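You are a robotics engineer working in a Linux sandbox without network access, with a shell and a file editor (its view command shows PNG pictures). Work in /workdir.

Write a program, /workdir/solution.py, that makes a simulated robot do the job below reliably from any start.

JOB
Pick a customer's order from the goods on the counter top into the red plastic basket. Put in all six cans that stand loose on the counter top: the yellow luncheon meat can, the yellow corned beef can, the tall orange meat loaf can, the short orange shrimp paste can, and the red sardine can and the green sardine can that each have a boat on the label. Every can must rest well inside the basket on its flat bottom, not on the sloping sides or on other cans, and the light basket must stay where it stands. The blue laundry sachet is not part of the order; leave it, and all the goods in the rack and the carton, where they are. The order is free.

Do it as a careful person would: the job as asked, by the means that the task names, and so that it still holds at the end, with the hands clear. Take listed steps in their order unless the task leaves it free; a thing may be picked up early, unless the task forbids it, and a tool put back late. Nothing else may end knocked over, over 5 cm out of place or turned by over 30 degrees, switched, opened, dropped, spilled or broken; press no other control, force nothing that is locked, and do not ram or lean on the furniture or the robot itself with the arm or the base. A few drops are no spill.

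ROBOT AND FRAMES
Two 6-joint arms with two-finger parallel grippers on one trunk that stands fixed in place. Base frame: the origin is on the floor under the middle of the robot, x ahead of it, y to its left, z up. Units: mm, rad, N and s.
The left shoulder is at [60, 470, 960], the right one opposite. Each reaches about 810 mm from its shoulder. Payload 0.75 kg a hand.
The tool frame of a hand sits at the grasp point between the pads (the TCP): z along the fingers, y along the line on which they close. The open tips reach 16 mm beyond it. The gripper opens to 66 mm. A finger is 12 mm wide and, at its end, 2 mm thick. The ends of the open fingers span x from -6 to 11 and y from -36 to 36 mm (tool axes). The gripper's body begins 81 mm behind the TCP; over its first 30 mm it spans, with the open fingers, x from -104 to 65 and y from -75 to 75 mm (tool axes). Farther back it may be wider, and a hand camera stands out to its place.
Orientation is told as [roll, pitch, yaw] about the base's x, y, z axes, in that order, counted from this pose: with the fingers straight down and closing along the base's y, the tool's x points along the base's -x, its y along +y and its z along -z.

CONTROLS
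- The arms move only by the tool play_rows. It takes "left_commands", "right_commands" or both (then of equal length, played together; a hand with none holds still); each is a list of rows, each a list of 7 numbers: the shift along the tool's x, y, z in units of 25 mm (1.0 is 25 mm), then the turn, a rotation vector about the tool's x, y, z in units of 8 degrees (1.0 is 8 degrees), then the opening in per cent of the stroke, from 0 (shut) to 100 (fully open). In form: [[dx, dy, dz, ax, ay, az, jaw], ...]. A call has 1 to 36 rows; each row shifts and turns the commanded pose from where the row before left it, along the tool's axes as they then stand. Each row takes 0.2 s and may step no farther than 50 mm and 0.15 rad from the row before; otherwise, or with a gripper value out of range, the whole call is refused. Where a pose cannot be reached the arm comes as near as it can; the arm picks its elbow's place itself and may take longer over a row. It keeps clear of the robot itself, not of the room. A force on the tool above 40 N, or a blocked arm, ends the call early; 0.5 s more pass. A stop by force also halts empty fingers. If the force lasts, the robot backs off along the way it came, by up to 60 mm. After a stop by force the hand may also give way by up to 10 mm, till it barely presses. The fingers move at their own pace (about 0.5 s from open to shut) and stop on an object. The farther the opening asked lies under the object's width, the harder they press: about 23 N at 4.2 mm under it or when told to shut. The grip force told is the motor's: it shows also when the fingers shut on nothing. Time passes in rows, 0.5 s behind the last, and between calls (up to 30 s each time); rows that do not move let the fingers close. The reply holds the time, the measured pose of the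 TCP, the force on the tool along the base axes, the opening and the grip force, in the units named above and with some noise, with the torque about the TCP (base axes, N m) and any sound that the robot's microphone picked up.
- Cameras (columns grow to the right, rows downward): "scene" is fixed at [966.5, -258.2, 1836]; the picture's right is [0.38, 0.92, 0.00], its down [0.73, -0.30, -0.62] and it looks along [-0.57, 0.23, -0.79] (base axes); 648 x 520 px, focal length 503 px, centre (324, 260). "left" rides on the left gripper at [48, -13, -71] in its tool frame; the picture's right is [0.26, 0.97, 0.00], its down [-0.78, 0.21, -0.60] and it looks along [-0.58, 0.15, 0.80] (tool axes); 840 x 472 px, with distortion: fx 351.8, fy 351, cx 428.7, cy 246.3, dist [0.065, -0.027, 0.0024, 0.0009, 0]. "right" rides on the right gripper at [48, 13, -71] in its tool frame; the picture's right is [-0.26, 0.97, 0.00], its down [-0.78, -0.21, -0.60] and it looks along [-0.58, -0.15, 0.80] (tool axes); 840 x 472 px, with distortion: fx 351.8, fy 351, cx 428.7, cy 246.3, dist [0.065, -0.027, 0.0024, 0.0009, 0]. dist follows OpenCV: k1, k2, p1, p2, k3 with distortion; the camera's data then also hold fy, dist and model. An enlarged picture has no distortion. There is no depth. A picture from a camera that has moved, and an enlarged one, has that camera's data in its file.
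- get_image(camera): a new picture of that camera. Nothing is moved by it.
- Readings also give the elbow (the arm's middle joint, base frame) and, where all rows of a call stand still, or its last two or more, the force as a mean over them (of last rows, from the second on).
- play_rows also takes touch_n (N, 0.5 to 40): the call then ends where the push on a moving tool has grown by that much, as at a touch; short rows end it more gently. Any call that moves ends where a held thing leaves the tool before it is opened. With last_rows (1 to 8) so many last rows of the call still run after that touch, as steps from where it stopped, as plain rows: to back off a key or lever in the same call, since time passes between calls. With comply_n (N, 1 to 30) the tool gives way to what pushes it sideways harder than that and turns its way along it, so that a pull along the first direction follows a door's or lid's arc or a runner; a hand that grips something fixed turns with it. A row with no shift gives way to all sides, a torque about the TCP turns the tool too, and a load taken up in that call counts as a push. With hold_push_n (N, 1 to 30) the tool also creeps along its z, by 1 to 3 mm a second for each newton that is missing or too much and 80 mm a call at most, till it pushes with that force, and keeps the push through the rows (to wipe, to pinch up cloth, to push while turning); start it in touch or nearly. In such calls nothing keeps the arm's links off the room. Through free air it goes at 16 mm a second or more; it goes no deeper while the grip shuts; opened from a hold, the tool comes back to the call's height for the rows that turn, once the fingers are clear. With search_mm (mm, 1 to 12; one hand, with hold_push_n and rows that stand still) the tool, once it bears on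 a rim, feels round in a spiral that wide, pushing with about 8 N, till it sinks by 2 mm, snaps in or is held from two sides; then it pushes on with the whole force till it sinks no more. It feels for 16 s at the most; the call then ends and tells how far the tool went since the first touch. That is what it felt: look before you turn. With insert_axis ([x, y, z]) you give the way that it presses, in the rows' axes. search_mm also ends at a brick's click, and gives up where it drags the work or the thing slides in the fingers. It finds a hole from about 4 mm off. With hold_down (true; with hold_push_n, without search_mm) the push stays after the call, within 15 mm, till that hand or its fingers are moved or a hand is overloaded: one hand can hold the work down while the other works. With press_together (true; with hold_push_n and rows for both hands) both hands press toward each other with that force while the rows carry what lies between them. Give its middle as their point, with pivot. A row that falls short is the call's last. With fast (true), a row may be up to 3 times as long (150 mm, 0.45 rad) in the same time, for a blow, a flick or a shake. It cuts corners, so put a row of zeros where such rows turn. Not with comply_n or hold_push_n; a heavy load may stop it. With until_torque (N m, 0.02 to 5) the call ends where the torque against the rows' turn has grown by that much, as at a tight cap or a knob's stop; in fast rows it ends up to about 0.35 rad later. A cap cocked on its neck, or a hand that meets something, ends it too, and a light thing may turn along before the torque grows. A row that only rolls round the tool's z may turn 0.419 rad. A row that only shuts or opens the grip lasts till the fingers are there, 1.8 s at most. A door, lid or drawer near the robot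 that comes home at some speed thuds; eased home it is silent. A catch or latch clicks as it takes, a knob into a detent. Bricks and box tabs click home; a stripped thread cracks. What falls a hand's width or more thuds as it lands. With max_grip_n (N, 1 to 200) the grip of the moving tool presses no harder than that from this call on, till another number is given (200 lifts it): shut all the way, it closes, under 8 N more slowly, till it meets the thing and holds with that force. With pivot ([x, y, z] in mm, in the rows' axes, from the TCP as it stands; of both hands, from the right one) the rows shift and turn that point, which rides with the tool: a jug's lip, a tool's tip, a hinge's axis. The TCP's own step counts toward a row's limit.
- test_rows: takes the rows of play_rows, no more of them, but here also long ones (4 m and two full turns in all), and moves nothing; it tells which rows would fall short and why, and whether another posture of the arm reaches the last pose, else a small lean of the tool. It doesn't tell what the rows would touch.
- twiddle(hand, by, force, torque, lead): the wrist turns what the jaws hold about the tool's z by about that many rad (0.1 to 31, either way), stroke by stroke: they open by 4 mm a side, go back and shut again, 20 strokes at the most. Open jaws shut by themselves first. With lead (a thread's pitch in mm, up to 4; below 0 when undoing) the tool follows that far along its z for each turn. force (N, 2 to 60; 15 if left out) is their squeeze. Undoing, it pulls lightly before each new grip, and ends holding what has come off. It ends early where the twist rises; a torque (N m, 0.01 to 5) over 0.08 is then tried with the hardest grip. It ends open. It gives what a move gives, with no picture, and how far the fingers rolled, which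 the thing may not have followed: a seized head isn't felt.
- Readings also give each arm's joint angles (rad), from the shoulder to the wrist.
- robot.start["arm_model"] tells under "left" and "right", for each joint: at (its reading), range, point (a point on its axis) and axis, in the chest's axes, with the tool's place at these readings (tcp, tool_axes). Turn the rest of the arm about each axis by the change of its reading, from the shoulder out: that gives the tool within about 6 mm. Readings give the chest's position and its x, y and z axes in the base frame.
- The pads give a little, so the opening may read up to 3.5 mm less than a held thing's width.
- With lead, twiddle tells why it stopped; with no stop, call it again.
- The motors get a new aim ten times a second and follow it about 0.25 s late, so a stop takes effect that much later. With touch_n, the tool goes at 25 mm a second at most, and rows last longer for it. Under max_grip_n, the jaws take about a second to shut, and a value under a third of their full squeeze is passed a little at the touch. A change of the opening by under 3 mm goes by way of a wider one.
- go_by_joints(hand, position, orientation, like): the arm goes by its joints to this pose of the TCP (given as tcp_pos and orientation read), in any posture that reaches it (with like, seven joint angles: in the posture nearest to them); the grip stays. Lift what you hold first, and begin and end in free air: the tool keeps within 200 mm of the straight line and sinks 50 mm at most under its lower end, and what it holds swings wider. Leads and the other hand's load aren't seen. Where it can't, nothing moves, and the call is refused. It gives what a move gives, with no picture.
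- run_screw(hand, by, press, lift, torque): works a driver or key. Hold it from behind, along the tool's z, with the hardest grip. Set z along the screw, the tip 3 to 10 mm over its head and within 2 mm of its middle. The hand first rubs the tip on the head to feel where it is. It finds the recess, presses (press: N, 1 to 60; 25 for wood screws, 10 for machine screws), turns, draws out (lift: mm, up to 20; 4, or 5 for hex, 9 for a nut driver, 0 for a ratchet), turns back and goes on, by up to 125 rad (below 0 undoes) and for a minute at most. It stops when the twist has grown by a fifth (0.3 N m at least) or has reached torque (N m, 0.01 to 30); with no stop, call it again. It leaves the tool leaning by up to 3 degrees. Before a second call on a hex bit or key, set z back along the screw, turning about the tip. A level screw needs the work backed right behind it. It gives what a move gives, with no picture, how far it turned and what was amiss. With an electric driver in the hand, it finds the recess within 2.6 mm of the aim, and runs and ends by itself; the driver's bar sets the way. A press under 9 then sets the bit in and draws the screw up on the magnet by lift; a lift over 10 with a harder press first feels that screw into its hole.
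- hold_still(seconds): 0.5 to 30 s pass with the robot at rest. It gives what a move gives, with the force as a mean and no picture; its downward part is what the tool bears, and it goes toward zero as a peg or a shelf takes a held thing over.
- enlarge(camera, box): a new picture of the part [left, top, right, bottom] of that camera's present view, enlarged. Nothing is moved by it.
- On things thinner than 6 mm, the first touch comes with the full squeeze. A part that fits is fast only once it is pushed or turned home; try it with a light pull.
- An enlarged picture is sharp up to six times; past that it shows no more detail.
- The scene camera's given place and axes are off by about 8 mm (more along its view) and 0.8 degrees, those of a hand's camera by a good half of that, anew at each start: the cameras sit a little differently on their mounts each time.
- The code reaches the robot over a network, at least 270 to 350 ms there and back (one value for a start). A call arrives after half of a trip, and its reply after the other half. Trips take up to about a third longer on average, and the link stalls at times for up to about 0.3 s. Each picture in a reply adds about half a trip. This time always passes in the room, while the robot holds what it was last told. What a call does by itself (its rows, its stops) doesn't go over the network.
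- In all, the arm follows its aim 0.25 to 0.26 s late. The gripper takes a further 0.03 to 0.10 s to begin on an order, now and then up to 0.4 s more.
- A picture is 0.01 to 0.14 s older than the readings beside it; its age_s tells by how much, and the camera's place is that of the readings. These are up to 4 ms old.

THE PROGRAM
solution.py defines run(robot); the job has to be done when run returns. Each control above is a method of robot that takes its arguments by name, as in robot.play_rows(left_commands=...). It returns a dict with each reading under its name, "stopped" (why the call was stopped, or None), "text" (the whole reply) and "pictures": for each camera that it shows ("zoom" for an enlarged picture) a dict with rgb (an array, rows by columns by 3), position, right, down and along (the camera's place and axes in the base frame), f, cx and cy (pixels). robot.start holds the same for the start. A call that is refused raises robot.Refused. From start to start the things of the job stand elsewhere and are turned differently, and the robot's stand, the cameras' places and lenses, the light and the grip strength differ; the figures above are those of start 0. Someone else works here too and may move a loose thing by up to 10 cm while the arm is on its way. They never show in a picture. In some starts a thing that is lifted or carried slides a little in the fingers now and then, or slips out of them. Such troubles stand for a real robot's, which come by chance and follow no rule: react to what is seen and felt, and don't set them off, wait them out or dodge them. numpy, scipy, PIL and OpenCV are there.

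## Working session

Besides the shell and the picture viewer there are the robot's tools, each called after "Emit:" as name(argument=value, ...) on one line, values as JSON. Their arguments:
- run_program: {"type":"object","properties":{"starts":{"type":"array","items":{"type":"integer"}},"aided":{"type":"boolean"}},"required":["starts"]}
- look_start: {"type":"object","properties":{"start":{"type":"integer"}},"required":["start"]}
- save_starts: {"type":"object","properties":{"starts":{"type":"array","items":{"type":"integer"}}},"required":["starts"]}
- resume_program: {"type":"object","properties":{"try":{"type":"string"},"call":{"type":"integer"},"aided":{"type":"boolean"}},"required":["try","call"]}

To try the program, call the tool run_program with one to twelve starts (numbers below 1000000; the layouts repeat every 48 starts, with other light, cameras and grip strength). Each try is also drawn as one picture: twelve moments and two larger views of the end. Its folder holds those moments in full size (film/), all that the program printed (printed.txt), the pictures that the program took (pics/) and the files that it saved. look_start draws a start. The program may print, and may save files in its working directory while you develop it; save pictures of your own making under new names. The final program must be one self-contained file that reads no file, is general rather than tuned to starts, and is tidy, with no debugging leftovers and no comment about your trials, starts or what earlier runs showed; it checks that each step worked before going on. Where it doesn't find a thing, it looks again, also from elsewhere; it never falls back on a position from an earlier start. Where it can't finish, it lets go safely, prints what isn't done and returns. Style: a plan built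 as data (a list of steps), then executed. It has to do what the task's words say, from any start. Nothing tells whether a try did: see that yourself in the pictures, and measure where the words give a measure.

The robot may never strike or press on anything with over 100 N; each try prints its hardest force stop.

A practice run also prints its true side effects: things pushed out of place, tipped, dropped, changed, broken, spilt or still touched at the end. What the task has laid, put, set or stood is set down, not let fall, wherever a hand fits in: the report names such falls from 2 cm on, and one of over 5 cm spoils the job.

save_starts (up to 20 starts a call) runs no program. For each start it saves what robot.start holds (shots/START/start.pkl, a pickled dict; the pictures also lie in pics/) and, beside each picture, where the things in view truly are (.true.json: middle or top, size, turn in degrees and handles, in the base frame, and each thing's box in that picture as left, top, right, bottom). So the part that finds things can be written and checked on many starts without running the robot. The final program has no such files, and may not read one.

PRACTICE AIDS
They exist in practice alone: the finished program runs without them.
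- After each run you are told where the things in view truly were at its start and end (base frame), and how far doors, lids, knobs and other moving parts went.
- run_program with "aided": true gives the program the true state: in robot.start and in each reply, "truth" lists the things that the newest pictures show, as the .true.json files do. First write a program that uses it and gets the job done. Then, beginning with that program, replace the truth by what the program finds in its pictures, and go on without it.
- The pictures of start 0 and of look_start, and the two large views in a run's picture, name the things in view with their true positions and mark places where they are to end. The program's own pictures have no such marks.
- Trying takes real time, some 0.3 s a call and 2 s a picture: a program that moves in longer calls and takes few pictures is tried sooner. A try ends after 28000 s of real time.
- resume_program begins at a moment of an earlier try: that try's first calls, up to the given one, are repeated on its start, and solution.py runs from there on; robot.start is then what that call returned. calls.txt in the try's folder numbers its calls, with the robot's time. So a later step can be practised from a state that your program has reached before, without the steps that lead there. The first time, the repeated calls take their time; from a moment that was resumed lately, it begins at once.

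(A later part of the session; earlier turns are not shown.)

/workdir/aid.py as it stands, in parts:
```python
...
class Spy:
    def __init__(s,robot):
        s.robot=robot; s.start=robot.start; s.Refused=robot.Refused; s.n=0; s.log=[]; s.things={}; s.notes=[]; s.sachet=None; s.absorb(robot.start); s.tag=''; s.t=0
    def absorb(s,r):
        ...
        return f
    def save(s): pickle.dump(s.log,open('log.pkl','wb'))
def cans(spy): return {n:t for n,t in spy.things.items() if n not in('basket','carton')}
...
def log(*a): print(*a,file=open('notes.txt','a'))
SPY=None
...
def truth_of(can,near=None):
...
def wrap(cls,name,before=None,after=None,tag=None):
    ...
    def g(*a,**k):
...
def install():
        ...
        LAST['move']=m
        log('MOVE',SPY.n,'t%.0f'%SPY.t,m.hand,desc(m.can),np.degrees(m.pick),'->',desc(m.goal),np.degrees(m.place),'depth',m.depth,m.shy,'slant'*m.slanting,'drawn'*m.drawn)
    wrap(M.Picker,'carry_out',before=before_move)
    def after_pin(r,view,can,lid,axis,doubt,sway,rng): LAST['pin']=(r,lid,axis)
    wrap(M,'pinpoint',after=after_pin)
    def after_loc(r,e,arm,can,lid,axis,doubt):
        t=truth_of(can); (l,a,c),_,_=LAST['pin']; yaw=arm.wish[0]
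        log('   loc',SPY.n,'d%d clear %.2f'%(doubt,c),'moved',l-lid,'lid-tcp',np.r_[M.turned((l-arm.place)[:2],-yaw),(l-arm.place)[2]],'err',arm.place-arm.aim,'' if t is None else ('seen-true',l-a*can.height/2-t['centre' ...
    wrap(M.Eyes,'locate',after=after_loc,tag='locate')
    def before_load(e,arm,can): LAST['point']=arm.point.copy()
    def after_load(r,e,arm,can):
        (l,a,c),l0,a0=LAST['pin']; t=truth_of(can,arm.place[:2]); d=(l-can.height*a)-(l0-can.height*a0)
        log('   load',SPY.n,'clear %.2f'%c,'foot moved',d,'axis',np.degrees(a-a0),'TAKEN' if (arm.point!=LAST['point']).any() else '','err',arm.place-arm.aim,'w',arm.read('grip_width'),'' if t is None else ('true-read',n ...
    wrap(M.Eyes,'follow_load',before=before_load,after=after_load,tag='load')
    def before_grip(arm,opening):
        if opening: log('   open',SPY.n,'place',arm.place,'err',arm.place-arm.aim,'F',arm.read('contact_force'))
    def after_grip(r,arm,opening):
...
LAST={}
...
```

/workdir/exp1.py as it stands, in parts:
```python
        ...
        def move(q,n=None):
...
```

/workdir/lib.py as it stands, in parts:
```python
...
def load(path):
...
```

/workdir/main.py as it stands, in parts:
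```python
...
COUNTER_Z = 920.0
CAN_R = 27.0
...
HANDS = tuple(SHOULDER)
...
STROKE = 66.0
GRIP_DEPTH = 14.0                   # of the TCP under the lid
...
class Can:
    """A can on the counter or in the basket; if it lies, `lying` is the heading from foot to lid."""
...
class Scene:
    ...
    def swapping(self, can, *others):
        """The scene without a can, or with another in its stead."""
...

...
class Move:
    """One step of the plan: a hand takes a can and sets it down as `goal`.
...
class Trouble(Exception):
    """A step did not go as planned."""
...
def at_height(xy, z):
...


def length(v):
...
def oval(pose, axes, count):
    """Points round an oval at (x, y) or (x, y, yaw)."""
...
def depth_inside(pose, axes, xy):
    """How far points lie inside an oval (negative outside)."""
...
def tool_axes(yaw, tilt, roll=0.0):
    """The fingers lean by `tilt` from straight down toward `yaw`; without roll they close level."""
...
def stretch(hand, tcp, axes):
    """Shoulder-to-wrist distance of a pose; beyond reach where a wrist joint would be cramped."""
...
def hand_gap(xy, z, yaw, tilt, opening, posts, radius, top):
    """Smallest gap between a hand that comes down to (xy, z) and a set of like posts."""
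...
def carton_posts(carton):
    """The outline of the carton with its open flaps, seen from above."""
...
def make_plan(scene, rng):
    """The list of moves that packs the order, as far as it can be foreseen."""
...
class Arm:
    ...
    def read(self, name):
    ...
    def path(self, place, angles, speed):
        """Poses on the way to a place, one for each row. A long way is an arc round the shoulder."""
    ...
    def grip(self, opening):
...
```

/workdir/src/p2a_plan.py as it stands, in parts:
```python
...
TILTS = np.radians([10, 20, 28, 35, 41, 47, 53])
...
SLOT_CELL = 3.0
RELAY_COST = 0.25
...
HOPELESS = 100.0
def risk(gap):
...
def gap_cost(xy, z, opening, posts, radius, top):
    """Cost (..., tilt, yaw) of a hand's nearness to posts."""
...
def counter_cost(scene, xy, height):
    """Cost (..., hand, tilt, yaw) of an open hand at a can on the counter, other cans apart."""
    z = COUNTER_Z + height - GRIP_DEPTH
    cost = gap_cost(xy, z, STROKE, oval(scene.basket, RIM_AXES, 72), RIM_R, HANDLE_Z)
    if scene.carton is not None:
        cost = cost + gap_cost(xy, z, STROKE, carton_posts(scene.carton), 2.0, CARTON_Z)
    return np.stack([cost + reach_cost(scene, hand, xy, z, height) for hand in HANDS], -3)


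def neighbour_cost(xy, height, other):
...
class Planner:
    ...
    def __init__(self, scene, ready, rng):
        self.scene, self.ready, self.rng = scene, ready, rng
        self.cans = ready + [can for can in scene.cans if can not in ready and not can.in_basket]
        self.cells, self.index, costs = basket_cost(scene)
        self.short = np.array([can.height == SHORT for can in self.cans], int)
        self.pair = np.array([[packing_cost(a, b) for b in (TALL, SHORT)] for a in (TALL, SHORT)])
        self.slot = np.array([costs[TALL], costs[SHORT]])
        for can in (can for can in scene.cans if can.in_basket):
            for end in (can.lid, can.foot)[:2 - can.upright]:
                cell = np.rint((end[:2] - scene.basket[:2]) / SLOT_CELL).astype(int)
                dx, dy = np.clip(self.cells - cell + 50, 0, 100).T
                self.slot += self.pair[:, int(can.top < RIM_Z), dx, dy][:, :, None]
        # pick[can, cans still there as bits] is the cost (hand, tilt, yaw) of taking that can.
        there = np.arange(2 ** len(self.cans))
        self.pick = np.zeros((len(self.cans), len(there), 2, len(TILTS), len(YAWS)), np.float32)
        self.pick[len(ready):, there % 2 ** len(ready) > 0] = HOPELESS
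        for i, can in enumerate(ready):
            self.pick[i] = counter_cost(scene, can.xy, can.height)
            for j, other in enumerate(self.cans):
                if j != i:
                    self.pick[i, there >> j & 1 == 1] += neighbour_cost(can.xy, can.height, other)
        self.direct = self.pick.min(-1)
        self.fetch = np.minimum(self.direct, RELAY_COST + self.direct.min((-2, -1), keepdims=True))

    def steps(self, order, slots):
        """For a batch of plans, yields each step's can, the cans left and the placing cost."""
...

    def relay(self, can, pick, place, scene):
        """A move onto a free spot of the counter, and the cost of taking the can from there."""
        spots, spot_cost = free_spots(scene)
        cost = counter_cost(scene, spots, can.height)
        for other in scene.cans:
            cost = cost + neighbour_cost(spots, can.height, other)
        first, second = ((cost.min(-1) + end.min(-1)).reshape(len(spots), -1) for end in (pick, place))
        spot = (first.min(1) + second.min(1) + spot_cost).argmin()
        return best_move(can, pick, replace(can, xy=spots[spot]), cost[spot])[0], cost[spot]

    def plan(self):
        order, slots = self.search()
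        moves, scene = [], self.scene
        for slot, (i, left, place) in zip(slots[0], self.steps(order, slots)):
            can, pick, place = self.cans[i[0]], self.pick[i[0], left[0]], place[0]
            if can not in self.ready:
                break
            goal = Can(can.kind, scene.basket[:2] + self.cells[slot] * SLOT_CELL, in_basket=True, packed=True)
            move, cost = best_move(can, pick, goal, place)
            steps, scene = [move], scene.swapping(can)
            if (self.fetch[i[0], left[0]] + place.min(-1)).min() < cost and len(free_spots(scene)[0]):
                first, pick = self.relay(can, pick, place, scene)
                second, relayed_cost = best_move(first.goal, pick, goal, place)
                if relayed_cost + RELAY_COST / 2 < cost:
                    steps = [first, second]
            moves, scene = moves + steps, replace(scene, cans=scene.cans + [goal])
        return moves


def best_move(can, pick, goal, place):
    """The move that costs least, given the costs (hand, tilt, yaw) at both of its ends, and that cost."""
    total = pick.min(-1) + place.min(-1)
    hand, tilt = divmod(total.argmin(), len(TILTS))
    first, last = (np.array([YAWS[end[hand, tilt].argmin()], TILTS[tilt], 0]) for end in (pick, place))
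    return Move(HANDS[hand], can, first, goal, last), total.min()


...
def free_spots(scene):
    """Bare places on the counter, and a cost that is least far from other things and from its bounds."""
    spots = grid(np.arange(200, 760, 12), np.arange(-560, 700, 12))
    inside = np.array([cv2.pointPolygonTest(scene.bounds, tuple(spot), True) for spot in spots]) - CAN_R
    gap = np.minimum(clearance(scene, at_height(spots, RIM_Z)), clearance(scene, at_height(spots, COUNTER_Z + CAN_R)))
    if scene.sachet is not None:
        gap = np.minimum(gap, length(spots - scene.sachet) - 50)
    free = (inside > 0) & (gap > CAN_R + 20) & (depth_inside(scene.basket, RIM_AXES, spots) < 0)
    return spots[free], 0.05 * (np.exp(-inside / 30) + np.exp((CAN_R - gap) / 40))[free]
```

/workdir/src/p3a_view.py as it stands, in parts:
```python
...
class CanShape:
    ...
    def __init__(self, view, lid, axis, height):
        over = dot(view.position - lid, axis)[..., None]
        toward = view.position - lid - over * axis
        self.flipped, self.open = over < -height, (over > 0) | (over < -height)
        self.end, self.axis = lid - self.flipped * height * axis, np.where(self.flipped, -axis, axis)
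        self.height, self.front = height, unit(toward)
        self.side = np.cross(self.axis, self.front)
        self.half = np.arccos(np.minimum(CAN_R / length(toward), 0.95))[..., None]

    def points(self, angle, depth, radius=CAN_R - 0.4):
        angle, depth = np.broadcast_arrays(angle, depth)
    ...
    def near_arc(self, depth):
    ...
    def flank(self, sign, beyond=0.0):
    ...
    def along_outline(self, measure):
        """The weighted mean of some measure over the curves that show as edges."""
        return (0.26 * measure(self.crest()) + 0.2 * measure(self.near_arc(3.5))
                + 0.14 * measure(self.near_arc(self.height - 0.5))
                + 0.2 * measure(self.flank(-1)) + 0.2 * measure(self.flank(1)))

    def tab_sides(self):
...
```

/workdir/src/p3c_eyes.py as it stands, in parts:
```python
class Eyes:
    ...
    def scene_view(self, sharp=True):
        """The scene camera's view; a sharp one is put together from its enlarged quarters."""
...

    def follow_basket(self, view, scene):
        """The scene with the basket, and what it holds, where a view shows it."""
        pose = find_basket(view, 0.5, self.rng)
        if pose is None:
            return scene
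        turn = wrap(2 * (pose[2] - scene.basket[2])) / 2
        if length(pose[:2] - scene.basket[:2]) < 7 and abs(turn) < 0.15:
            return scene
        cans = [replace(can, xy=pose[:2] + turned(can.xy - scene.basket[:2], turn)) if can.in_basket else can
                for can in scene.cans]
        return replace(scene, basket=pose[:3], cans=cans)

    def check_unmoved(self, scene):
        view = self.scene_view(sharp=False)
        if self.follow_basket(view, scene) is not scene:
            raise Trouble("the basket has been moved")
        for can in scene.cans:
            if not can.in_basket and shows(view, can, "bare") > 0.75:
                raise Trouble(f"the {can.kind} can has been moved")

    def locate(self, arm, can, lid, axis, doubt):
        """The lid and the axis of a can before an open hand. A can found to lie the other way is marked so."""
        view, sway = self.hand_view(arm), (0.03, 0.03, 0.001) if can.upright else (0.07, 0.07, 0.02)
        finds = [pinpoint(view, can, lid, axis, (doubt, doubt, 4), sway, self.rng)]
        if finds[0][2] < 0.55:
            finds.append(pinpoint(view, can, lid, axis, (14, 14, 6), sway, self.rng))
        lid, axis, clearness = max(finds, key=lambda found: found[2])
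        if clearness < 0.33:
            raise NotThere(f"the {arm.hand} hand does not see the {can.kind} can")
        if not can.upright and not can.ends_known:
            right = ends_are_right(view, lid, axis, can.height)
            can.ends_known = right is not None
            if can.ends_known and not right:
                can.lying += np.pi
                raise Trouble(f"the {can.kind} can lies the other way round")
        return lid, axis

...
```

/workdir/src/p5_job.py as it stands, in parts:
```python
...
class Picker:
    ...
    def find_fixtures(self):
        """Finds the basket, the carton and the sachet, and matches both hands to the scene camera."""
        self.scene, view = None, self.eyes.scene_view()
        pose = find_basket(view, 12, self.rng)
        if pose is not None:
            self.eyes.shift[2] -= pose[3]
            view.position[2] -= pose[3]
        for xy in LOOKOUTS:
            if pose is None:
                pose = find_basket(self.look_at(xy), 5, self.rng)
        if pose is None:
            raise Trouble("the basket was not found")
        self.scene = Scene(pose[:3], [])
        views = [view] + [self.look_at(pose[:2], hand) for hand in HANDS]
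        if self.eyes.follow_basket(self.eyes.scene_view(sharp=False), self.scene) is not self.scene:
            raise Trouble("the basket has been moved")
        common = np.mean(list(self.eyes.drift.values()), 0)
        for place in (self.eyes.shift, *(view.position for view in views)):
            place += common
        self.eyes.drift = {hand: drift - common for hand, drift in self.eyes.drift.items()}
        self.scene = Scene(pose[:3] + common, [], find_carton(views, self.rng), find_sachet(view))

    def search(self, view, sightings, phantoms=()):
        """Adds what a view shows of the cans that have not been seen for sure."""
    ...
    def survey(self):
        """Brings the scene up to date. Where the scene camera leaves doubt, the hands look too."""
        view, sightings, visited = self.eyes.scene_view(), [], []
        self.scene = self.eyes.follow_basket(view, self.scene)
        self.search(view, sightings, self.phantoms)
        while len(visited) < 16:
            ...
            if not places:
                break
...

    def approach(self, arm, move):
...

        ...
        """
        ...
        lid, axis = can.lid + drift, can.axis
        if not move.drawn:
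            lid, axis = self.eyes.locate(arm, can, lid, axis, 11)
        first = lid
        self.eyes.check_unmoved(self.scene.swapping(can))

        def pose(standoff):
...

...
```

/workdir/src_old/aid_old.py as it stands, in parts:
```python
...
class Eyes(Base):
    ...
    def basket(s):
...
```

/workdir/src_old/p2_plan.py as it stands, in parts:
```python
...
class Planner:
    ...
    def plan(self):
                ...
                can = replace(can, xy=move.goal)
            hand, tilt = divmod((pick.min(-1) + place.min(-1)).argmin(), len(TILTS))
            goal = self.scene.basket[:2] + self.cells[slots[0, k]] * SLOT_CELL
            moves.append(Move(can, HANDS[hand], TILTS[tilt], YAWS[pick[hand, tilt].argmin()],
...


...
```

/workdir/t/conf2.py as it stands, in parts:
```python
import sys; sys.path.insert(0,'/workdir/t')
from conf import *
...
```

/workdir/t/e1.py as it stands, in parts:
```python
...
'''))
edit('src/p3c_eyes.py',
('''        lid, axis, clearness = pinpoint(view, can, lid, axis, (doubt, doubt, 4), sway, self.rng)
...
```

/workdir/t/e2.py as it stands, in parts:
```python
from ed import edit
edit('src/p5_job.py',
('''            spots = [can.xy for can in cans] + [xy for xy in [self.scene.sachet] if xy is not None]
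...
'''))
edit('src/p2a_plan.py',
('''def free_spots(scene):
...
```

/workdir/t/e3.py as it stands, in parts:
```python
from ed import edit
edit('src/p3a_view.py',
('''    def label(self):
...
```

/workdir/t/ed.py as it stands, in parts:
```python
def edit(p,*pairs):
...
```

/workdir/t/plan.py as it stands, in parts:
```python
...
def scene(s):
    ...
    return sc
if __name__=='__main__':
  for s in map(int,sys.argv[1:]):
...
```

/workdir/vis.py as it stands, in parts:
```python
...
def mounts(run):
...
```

View /workdir/v/a.png

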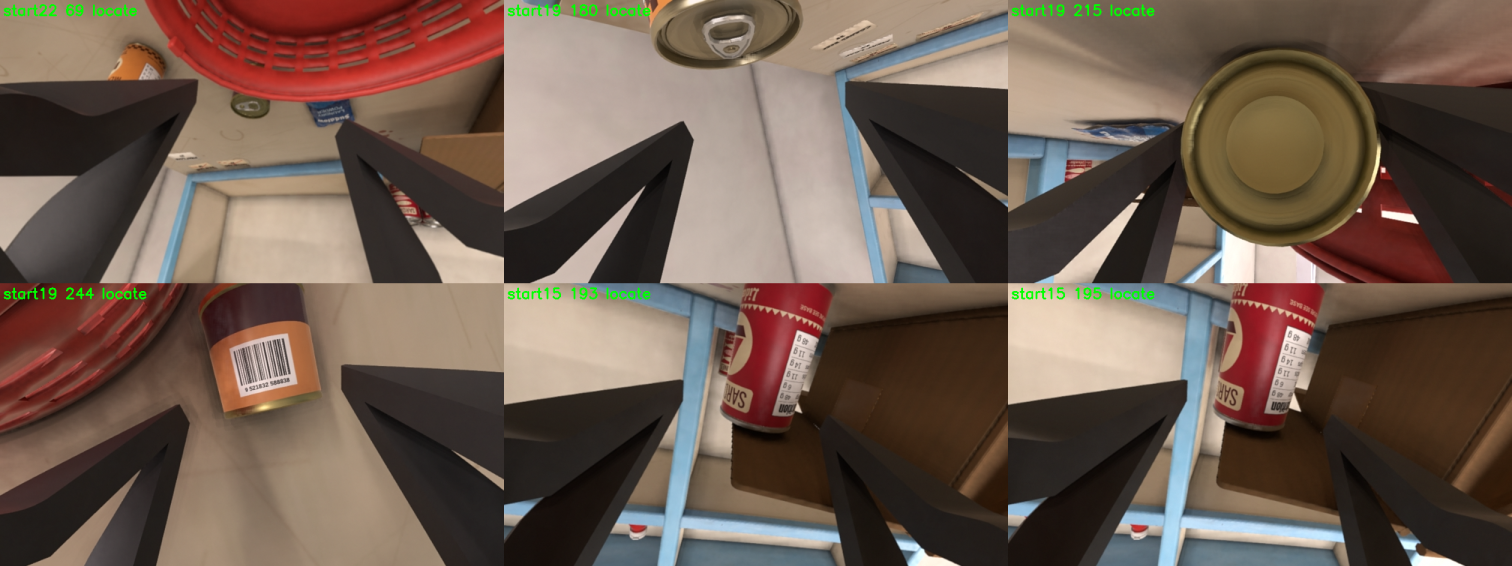

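```bash
cd /workdir && cat > t/e4.py <<'EOF'
from ed import edit
s=open('/workdir/src/p2a_plan.py').read()
a,b=s.index('    def relay(self'),s.index('def best_move')
s=s[:a]+'''    def plan(self):
        order, slots = self.search()
        moves = []
        for slot, ((i,), (left,), (place,)) in zip(slots[0], self.steps(order, slots)):
            can, pick = self.cans[i], self.pick[i, left]
            if can not in self.ready:
                break
            goal = Can(can.kind, self.scene.basket[:2] + self.cells[slot] * SLOT_CELL, in_basket=True, packed=True)
            at_spot, relayed = self.relays(i, left)
            relayed = (relayed + place.min(-1)).min((1, 2))
            if relayed.min() < (pick.min(-1) + place.min(-1)).min():
                spot = relayed.argmin()
                moves.append(best_move(can, pick, replace(can, xy=self.spots[spot]), at_spot[spot]))
                can, pick = moves[-1].goal, at_spot[spot]
            moves.append(best_move(can, pick, goal, place))
        return moves


'''+s[b:]
open('/workdir/src/p2a_plan.py','w').write(s)
edit('src/p2a_plan.py',
('''        self.direct = self.pick.min(-1)
        self.fetch = np.minimum(self.direct, RELAY_COST + self.direct.min((-2, -1), keepdims=True))
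''','''        spots, cost = free_spots(replace(scene, cans=[]))
        self.spots, self.spot_cost = np.vstack([spots, ready[0].xy]), np.r_[cost, HOPELESS]
        self.at_spots = {height: [counter_cost(scene, self.spots, height)]
                         + [neighbour_cost(self.spots, height, other) for other in self.cans]
                         for height in {can.height for can in ready}}
        self.fetch = self.pick.min(-1)
        for i, left in product(range(len(ready)), there):
            if left >> i & 1:
                self.fetch[i, left] = np.minimum(self.fetch[i, left], self.relays(i, left)[1].min(0))

    def relays(self, i, left):
        """A can may first be set on a free spot, to change the hand or the grip.

        Returns the cost (spot, hand, tilt, yaw) of a hand there, and that (spot, hand, tilt) of fetching the can so.
        """
        fixed, *others = self.at_spots[self.cans[i].height]
        at_spot = fixed + sum(cost for j, cost in enumerate(others) if j != i and left >> j & 1)
        least = at_spot.min(-1)
        bringing = RELAY_COST + self.spot_cost + (least + self.pick[i, left].min(-1)).min((1, 2))
        return at_spot, least + bringing[:, None, None]
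'''),
('''    z = COUNTER_Z + height - GRIP_DEPTH
    return gap_cost(xy, z, STROKE, np.array([other.lid, other.foot])[:, :2], CAN_R, other.top)[..., None, :, :]
''','''    """Cost (..., 1, tilt, yaw) of a can and an open hand near another can."""
    ends = np.array([other.lid, other.foot])[:, :2]
    cost = gap_cost(xy, COUNTER_Z + height - GRIP_DEPTH, STROKE, ends, CAN_R, other.top)
    return (cost + risk(length(xy[..., None, :] - ends).min(-1) - 2 * CAN_R)[..., None, None])[..., None, :, :]
'''),
('''at both of its ends, and that cost."""''','''at both of its ends."""'''),
('''    total = pick.min(-1) + place.min(-1)
    hand, tilt = divmod(total.argmin(), len(TILTS))
''','''    hand, tilt = divmod((pick.min(-1) + place.min(-1)).argmin(), len(TILTS))
'''),
('''    return Move(HANDS[hand], can, first, goal, last), total.min()
''','''    return Move(HANDS[hand], can, first, goal, last)
'''),
('''np.arange(200, 760, 12), np.arange(-560, 700, 12)''','''np.arange(200, 760, 15), np.arange(-560, 700, 15)'''))
edit('src/p5_job.py',
('''        if not move.drawn:
            lid, axis = self.eyes.locate(arm, can, lid, axis, 11)
        first = lid
        self.eyes.check_unmoved(self.scene.swapping(can))
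''','''        with suppress(NotThere):        # from here the basket or a flap may hide it
            lid, axis = self.eyes.locate(arm, can, lid, axis, 11, least=0.5)
        first = lid
        self.eyes.check_unmoved(self.scene)
'''))
edit('src/p3c_eyes.py',
('''    def locate(self, arm, can, lid, axis, doubt):''','''    def locate(self, arm, can, lid, axis, doubt, least=0.36):'''),
('''        if clearness < 0.33:''','''        if clearness < least:'''),
('''    def follow_basket(self, view, scene):
        """The scene with the basket, and what it holds, where a view shows it."""''','''    def follow_basket(self, view, scene, slack):
        """The scene with the basket, and what it holds, where a view shows it to be more than `slack` off."""'''),
('''        if length(pose[:2] - scene.basket[:2]) < 7 and abs(turn) < 0.15:''','''        if length(pose[:2] - scene.basket[:2]) + 20 * abs(turn) < slack:'''),
('''        if self.follow_basket(view, scene) is not scene:''','''        if self.follow_basket(view, scene, 14) is not scene:'''))
edit('src/p5_job.py',
('''        if self.eyes.follow_basket(self.eyes.scene_view(sharp=False), self.scene) is not self.scene:
            raise Trouble("the basket has been moved")
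''','''        self.eyes.check_unmoved(self.scene)
'''),
('''self.eyes.follow_basket(view, self.scene)
''','''self.eyes.follow_basket(view, self.scene, 5)
'''))
edit('src/p3a_view.py',
('''        self.half = np.arccos(np.minimum(CAN_R / length(toward), 0.95))[..., None]
''','''        self.half = np.arccos(np.minimum(CAN_R / length(toward), 0.95))[..., None]
        self.end_on = np.clip((CAN_R + 18 - length(toward)) / 16, 0, 1) * self.open[..., 0]
'''),
('''        """The weighted mean of some measure over the curves that show as edges."""
        return (0.26 * measure(self.crest()) + 0.2 * measure(self.near_arc(3.5))
                + 0.14 * measure(self.near_arc(self.height - 0.5))
                + 0.2 * measure(self.flank(-1)) + 0.2 * measure(self.flank(1)))
''','''        """The weighted mean of some measure over the curves that show as edges. End on, only the crest does."""
        crest = measure(self.crest())
        whole = (0.26 * crest + 0.2 * measure(self.near_arc(3.5)) + 0.14 * measure(self.near_arc(self.height - 0.5))
                 + 0.2 * measure(self.flank(-1)) + 0.2 * measure(self.flank(1)))
        return whole + self.end_on * (0.8 * crest - whole)
'''))
edit('aid.py',("def after_loc(r,e,arm,can,lid,axis,doubt):","def after_loc(r,e,arm,can,lid,axis,doubt,least=0):"),
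("t=truth_of(can); (l,a,c),_,_=LAST['pin']; yaw","t=truth_of(can); l,a=r; c=max(p[2] for p in LAST['pins']); yaw"),
("LAST['pin']=(r,lid,axis)","LAST['pin']=(r,lid,axis); LAST.setdefault('pins',[]).append(r)"),
("wrap(M.Eyes,'locate',after=after_loc,tag='locate')","""def before_loc(e,arm,can,lid,axis,doubt,least=0):
        LAST['pins']=[]; SPY.locs.append(dict(n=SPY.n+1,hand=arm.hand,mount=e.mounts[arm.hand],axes=arm.axes,tcp=arm.tcp,w=arm.read('grip_width'),can=M.replace(can),lid=lid,axis=axis,doubt=doubt))
    wrap(M.Eyes,'locate',before=before_loc,after=after_loc,tag='locate')
    def after_fb(r,e,view,scene,slack):
        if r is not scene: log('   basket moved',SPY.n,slack,r.basket-scene.basket,np.degrees(r.basket[2]))
    wrap(M.Eyes,'follow_basket',after=after_fb)"""),
("s.notes=[];","s.notes=[]; s.locs=[];"),
("pickle.dump(s.log,open('log.pkl','wb'))","pickle.dump(s.log,open('log.pkl','wb')); pickle.dump(s.locs,open('locs.pkl','wb'))"))
EOF
cd t && python e4.py && cd .. && sh build.sh && cat > t/gaps.py <<'EOF'
import sys; sys.path.insert(0,'/workdir/t')
from plan import *
from dataclasses import replace
def gaps(sc,m):
    out=[]
    sc=sc.swapping(m.can)
    for can,ang,op in ((m.can,m.pick,M.STROKE),(m.goal,m.place,M.RELEASE if m.goal.in_basket else M.STROKE)):
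        z=can.top-14; g=lambda posts,r,top: float(M.hand_gap(can.xy,z,ang[0],ang[1],op,posts,r,top))
        rim=g(M.oval(sc.basket,M.RIM_AXES,72),M.RIM_R,M.HANDLE_Z-3*can.in_basket)
        cans=min([g(o.xy[None],27.,o.top) for o in sc.cans],default=60)
        car=60 if sc.carton is None else g(M.carton_posts(sc.carton),2.,M.CARTON_Z)
        out+=[rim,min(cans,car),M.REACH-float(M.stretch(m.hand,M.at_height(can.xy,z),M.tool_axes(*ang)))]
    return out+[M.depth_inside(sc.basket,M.FLOOR_AXES,m.goal.xy)-27 if m.goal.in_basket else 60,min([M.length(o.xy-m.goal.xy)-54 for o in sc.cans],default=60)]
if __name__=='__main__':
  for s in map(int,sys.argv[1:]):
    sc=scene(s); t=time.time(); P=M.make_plan(sc,np.random.default_rng(0)); t=time.time()-t; G=[]
    for m in P:
        if not m.slanting: G.append(gaps(sc,m))
        sc=sc.swapping(m.can,m.goal)
    print(s,'%d moves %.0fs'%(len(P),t),'pick rim/things/reach | place rim/cans/reach | wall/apart',np.min(G,0),'maxtilt %.0f'%max(np.degrees(m.pick[1]) for m in P),flush=True)
EOF
(python t/gaps.py $(seq 0 17) > /tmp/g1.txt &) ; python t/gaps.py $(seq 18 35) > /tmp/g2.txt; sleep 20; cat /tmp/g1.txt /tmp/g2.txt | sed 's/pick rim.*apart//'
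```

```text
0 6 moves 21s  [29.  20.4 55.2  2.2  8.7 12.3 10.2  9.1] maxtilt 53
1 7 moves 13s  [20.6 29.9 52.4  8.  12.3 47.  12.   9.6] maxtilt 47
2 6 moves 13s  [18.  25.8 77.   8.  10.2 33.5  9.2 10.4] maxtilt 47
3 8 moves 25s  [13.5 23.2 12.3  1.2  6.5  9.4  9.  10.6] maxtilt 63
4 6 moves 12s  [45.2  8.6 35.1  4.5  6.8 20.  10.3  9.1] maxtilt 53
5 6 moves 12s  [ 32.6  21.3 117.5   4.2   7.7  15.8  11.3   9.1] maxtilt 53
6 8 moves 11s  [22.  12.2 10.4 10.1  8.5 67.5 11.9  9.1] maxtilt 53
7 7 moves 25s  [34.2 20.5 45.8  4.5  7.8 19.  10.7  9.3] maxtilt 63
8 6 moves 13s  [45.2 31.  81.5  7.2  8.9 30.8 10.3  8.6] maxtilt 41
9 7 moves 14s  [19.7 22.  25.1  4.7  8.4 12.9  9.6  9.6] maxtilt 53
10 7 moves 17s  [16.5 30.1 26.5  5.8  9.  20.   9.6  9. ] maxtilt 53
11 8 moves 15s  [24.8 29.1 35.6  8.1 11.7 65.  11.4 10.8] maxtilt 41
12 6 moves 17s  [ 38.1  30.4 136.2   5.8   9.8  19.3   9.3   9.6] maxtilt 47
13 6 moves 13s  [20.4  6.8 34.5  5.8 10.1 20.9 11.2 10.2] maxtilt 47
14 7 moves 13s  [17.9 29.1 30.5  6.7 10.4 23.  10.7  8.6] maxtilt 53
15 5 moves 22s  [ 45.2  21.2 203.4  12.9  10.4  30.5  11.5   9.3] maxtilt 47
16 6 moves 12s  [20.3 20.  23.   5.5  8.  19.4  9.8  9.1] maxtilt 53
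18 6 moves 22s  [ 13.6  11.1 144.4   6.7   8.2  21.2  12.3   9.6] maxtilt 53
19 6 moves 12s  [ 45.2  20.6 133.9   1.2   3.6   5.    8.2  10.4] maxtilt 53
20 6 moves 14s  [32.7 11.8 33.4  4.2 10.8  7.5  9.3  9.1] maxtilt 53
21 6 moves 14s  [ 45.2  23.9 141.    7.5  12.2  21.9  11.7   9.6] maxtilt 47
22 8 moves 12s  [24.  20.5 40.3  9.6  8.8 51.2 11.2 10.6] maxtilt 53
23 6 moves 11s  [16.  30.2 32.   5.8 11.  28.4 10.1 10.1] maxtilt 53
24 6 moves 11s  [ 45.2  15.5 106.    7.4   9.9  28.2  11.6   9.6] maxtilt 53
25 8 moves 12s  [18.9 46.4 35.6  9.2 13.  54.3 10.3 10.4] maxtilt 41
26 9 moves 10s  [16.4 11.2 34.3  7.5 10.1 50.4 10.3 11.5] maxtilt 53
27 7 moves 12s  [17.5 23.5 19.   5.2  9.9  9.  10.3  9.3] maxtilt 53
28 7 moves 12s  [18.  26.4 31.9  6.7  8.8 17.6  9.7  8.4] maxtilt 53
29 6 moves 15s  [ 45.2  27.  103.8   8.5  12.3  38.4  10.6  11.5] maxtilt 41
30 8 moves 18s  [20.4 45.1 37.4  6.7 11.3 59.2 11.1 10.4] maxtilt 53
31 8 moves 14s  [27.8 17.8 33.5  1.3  6.7  2.5 12.8  7.8] maxtilt 53
32 6 moves 12s  [ 27.4  21.5 134.7   9.2   9.4  36.   10.7  10.1] maxtilt 47
33 6 moves 14s  [45.2 44.1 58.1  5.1  7.8 24.  11.4  8.6] maxtilt 53
34 7 moves 27s  [26.5 13.4 92.5  8.9 11.6 32.7 10.1  9.3] maxtilt 45
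35 6 moves 15s  [ 28.8  24.  131.3   8.1  11.4  32.7  11.2   9.6] maxtilt 47
```

```bash
cd /workdir && cat t/place2.py | head -40; python t/place.py runs/020_start{15,34,50,53,54,56,57,68} runs/022_start{15,16,18,21,22,23}
```

```text
import sys,re,pickle,numpy as np; sys.path.insert(0,'/workdir')
import main as M
np.set_printoptions(suppress=True,precision=2,linewidth=200)
arr=lambda s: np.array(s.replace(',',' ').split(),float)
rows=[]
for run in sys.argv[1:]:
    L=pickle.load(open(run+'/log.pkl','rb')); N=open(run+'/notes.txt').read().split('\n'); move=None
    for l in N:
        if l.startswith('FIX'): b=arr(re.search(r'basket \[([^\]]*)\]',l).group(1))
        if l.startswith('MOVE'):
            m=re.search(r'(left|right) \w+\[([^\]]*)\] \[([^\]]*)\] -> (\w+)\[(-?\d+), (-?\d+)\]P \[([^\]]*)\]',l); move=m and (m.group(1),m.group(4),np.array(m.group(5,6),float),arr(m.group(7)),arr(m.group(2)),arr(m.group(3))); locs=[]; loads=[]
        if l.startswith('!!'): move=None
        if l.startswith('   loc') and move: locs.append(arr(re.search(r'moved \[([^\]]*)\]',l).group(1)))
        if l.startswith('   load') and move: loads.append(np.r_[arr(re.search(r'moved \[([^\]]*)\]',l).group(1))*('TAKEN' not in l),float(l.split()[3])])
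        if l.startswith('   open') and move: read=arr(re.search(r'place \[([^\]]*)\]',l).group(1))
        if l.startswith('SURVEY') and move:
            T=[t for e in L[int(l.split()[1])-5:int(l.split()[1])] for t in e['truth'] or []]
            C=np.array([t['centre'] for t in T if t['name'].endswith(' can')]); B=[t for t in T if t['name']=='plastic basket'][0]
            c=C[M.length(C[:,:2]-move[2]).argmin()][:2]; tb=np.array(B['centre'][:2])
            e=(c-tb)-(move[2]-b); br=M.bearing(move[0],move[2]); bp=M.bearing(move[0],move[4]); s=1 if move[0]=='left' else -1
            locs=np.array(locs); f=lambda v,a: M.turned(v[:2],-a)*(1,s)
            rows.append((*f(e,br),*f(locs.sum(0),bp),*f(locs[1:].sum(0),bp),*f(loads[-2],br),*f(loads[-1],br)*(loads[-1][3]>0.6),s*(move[3][0]-np.degrees(br)),s*(move[5][0]-np.degrees(bp)),move[3][1]))
            move=None
R=np.array(rows); print(len(R),R[:,:2].std(0))
for name,cols in dict(total=[2],later=[4],load=[6],load2=[8],both=[2,4],all=[2,4,6,8],laterload=[4,6]).items():
    for k in (0,1):
        X=np.c_[np.ones(len(R)),R[:,[c+k for c in cols]]]; co=np.linalg.lstsq(X,R[:,k],rcond=None)[0]; print(name,'rt'[k],co,(R[:,k]-X@co).std().round(2))
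n 82 radial/tangential error mean [-2.2 -0.3] sd [3.  2.7] max 12.9
read miss mean [-0.1  0.1] sd [2.7 4.6]
planned wall [ 8.3  8.8  8.9  9.5 10.3 10.4 10.4 10.5 10.5 10.8 10.8 10.9] 
got [2.5 4.5 4.5 7.  7.4 8.2 8.2 8.5 8.6 8.8 9.2 9.6]
[[-2.3  0.9  0.2 -0.2]
 [-0.7  1.   0.4 -0.4]] [3.  2.6]
```

```bash
cd /workdir && cat > t/moved.py <<'EOF'
import sys,pickle,numpy as np
# cans that changed place while no closed hand was near
for run in sys.argv[1:]:
    try: L=pickle.load(open(run+'/log.pkl','rb'))
    except Exception: continue
    last={}; R={}; held={}
    for e in L:
        R={**R,**e['reply']}
        for n,t in e['things'].items():
            if n=='carton': continue
            c=np.array(t['centre'])
            for h in ('left','right'):
                if h+'_tcp_pos' in R and n in last and np.linalg.norm(np.array(R[h+'_tcp_pos'])-last[n][0])<55 : held[n]=e['n']
            if n in last and np.linalg.norm(c-last[n][0])>12 and e['n']-held.get(n,-99)>25:
                print(run,n,'call',e['n'],'t',R.get('time'),last[n][0],'->',c,'tcp',R.get('left_tcp_pos'),R.get('right_tcp_pos'))
            last[n]=(c,e['n'])
EOF
python t/moved.py runs/01[5-9]* runs/02* | cut -c1-220;  python showlog.py runs/022_start19 69 98 | cut -c1-150
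```

```text
runs/018_start0 red call 147 t 292.5 [527. 112. 967.] -> [ 412. -213. 1080.] tcp [87.2, 255.1, 1118.3] [418.6, -215.5, 1110.8]
runs/022_start17 meat loaf can call 128 t 333.5 [479.  43. 967.] -> [513.  32. 967.] tcp [443.5, 95.1, 991.2] [88.4, -256.5, 1119.9]
runs/022_start19 green call 94 t 259.7 [ 412. -185.  964.] -> [ 401. -137.  964.] tcp [87.7, 256.3, 1118.9] [396.1, -104.6, 1078.6]
69 go_by_joints look None
70 211.8 r 13 rows [ -12.8 -247.8    6.6] jaw 100  [286.5, -387.9, 1108.1] [  1.9 -20.9  19.3] F [6.4, 3.1, 9.9] 66.1 
71 get_image locate None
72 get_image  None
73 219.3 r 8 rows [-67.4  22.3 105.1] jaw 100  [395.5, -344.6, 1067.1] [  3.6 -55.8  -2.6] F [0.3, 0.0, 8.0] 66.1 
74 221.0 r 3 rows [30.7 -1.1 20.5] jaw 100  [396.1, -344.3, 1030.1] [  3.3 -56.   -2.4] F [0.9, 0.2, 6.3] 66.1 
75 222.5 r 3 rows [16.8  2.2 20.9] jaw 100  [403.6, -339.2, 1005.5] [  3.3 -56.1  -2.2] F [-0.6, 2.4, 5.4] 66.1 
76 get_image locate None
77 226.2 r 2 rows [-12.8  -9.9  -9.4] jaw 100  [405.1, -346.5, 1010.9] [  3.7 -56.6  -2.1] F [9.8, 8.8, 2.4] 66.1 
78 get_image locate None
79 230.3 r 2 rows [-16.4   1.9  -3.4] jaw 100  [407.7, -345.4, 1021.1] [  3.8 -56.4  -1.9] F [0.5, 0.4, -8.3] 66.1 
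80 get_image locate None
81 233.6 r 2 rows [-10.4  -6.2   1.2] jaw 100  [414.3, -353.2, 1028.5] [  3.8 -56.4  -2.4] F [-0.2, 2.0, -7.0] 66.1 
82 get_image locate None
83 237.1 r 1 rows [ 1.7  5.9 -4. ] jaw 100  [412.1, -348.2, 1030.3] [  4.2 -56.5  -2.6] F [2.5, -2.9, -7.7] 66.1 
84 get_image locate None
85 241.3 r 5 rows [46.1 -2.1 38.5] jaw 100  [420.6, -347.4, 984.1] [  3.3 -56.2  -1.8] F [-0.6, 2.7, 5.5] 66.1 
86 get_image locate None
87 245.9 r 7 rows [-39.7   9.5 -60.7] jaw 100  [387.7, -343.0, 1036.5] [  3.9 -56.5  -2.4] F [3.0, -1.9, -9.1] 66.1 
88 get_image locate None
89 249.7 r 6 rows [41.7  0.5 45.5] jaw 100  [403.5, -339.3, 990.5] [  3.3 -56.1  -2.1] F [-1.7, 2.9, 6.3] 66.1 
90 get_image locate None
91 253.0 r 2 rows [0. 0. 0.] jaw 0  [404.5, -339.7, 989.7] [  3.7 -56.2  -2.4] F [-0.6, 3.7, 5.7] 52.6 
92 254.9 r 5 rows [-90.3   4.5 -58.1] jaw 0  [403.2, -338.3, 1080.3] [  4.4 -56.5  -2.5] F [1.7, -1.1, -11.6] 52.6 
93 get_image load None
94 259.7 r 13 rows [ 29.1 233.4  -8.4] jaw 0  [396.1, -104.6, 1078.6] [  4.3 -60.  -12.7] F [-4.6, -16.2, -6.5] 52.6 
95 get_image load None
96 get_image  None
97 266.8 r 12 rows [95.2 -4.8 51.9] jaw 0  [400.2, -103.6, 1067.9] [  9.3 -65.7 -15.7] F [-2.4, -8.4, -4.5] 53.3 stopped in row 9 (right hand): the fo
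98 go_by_joints  None
```

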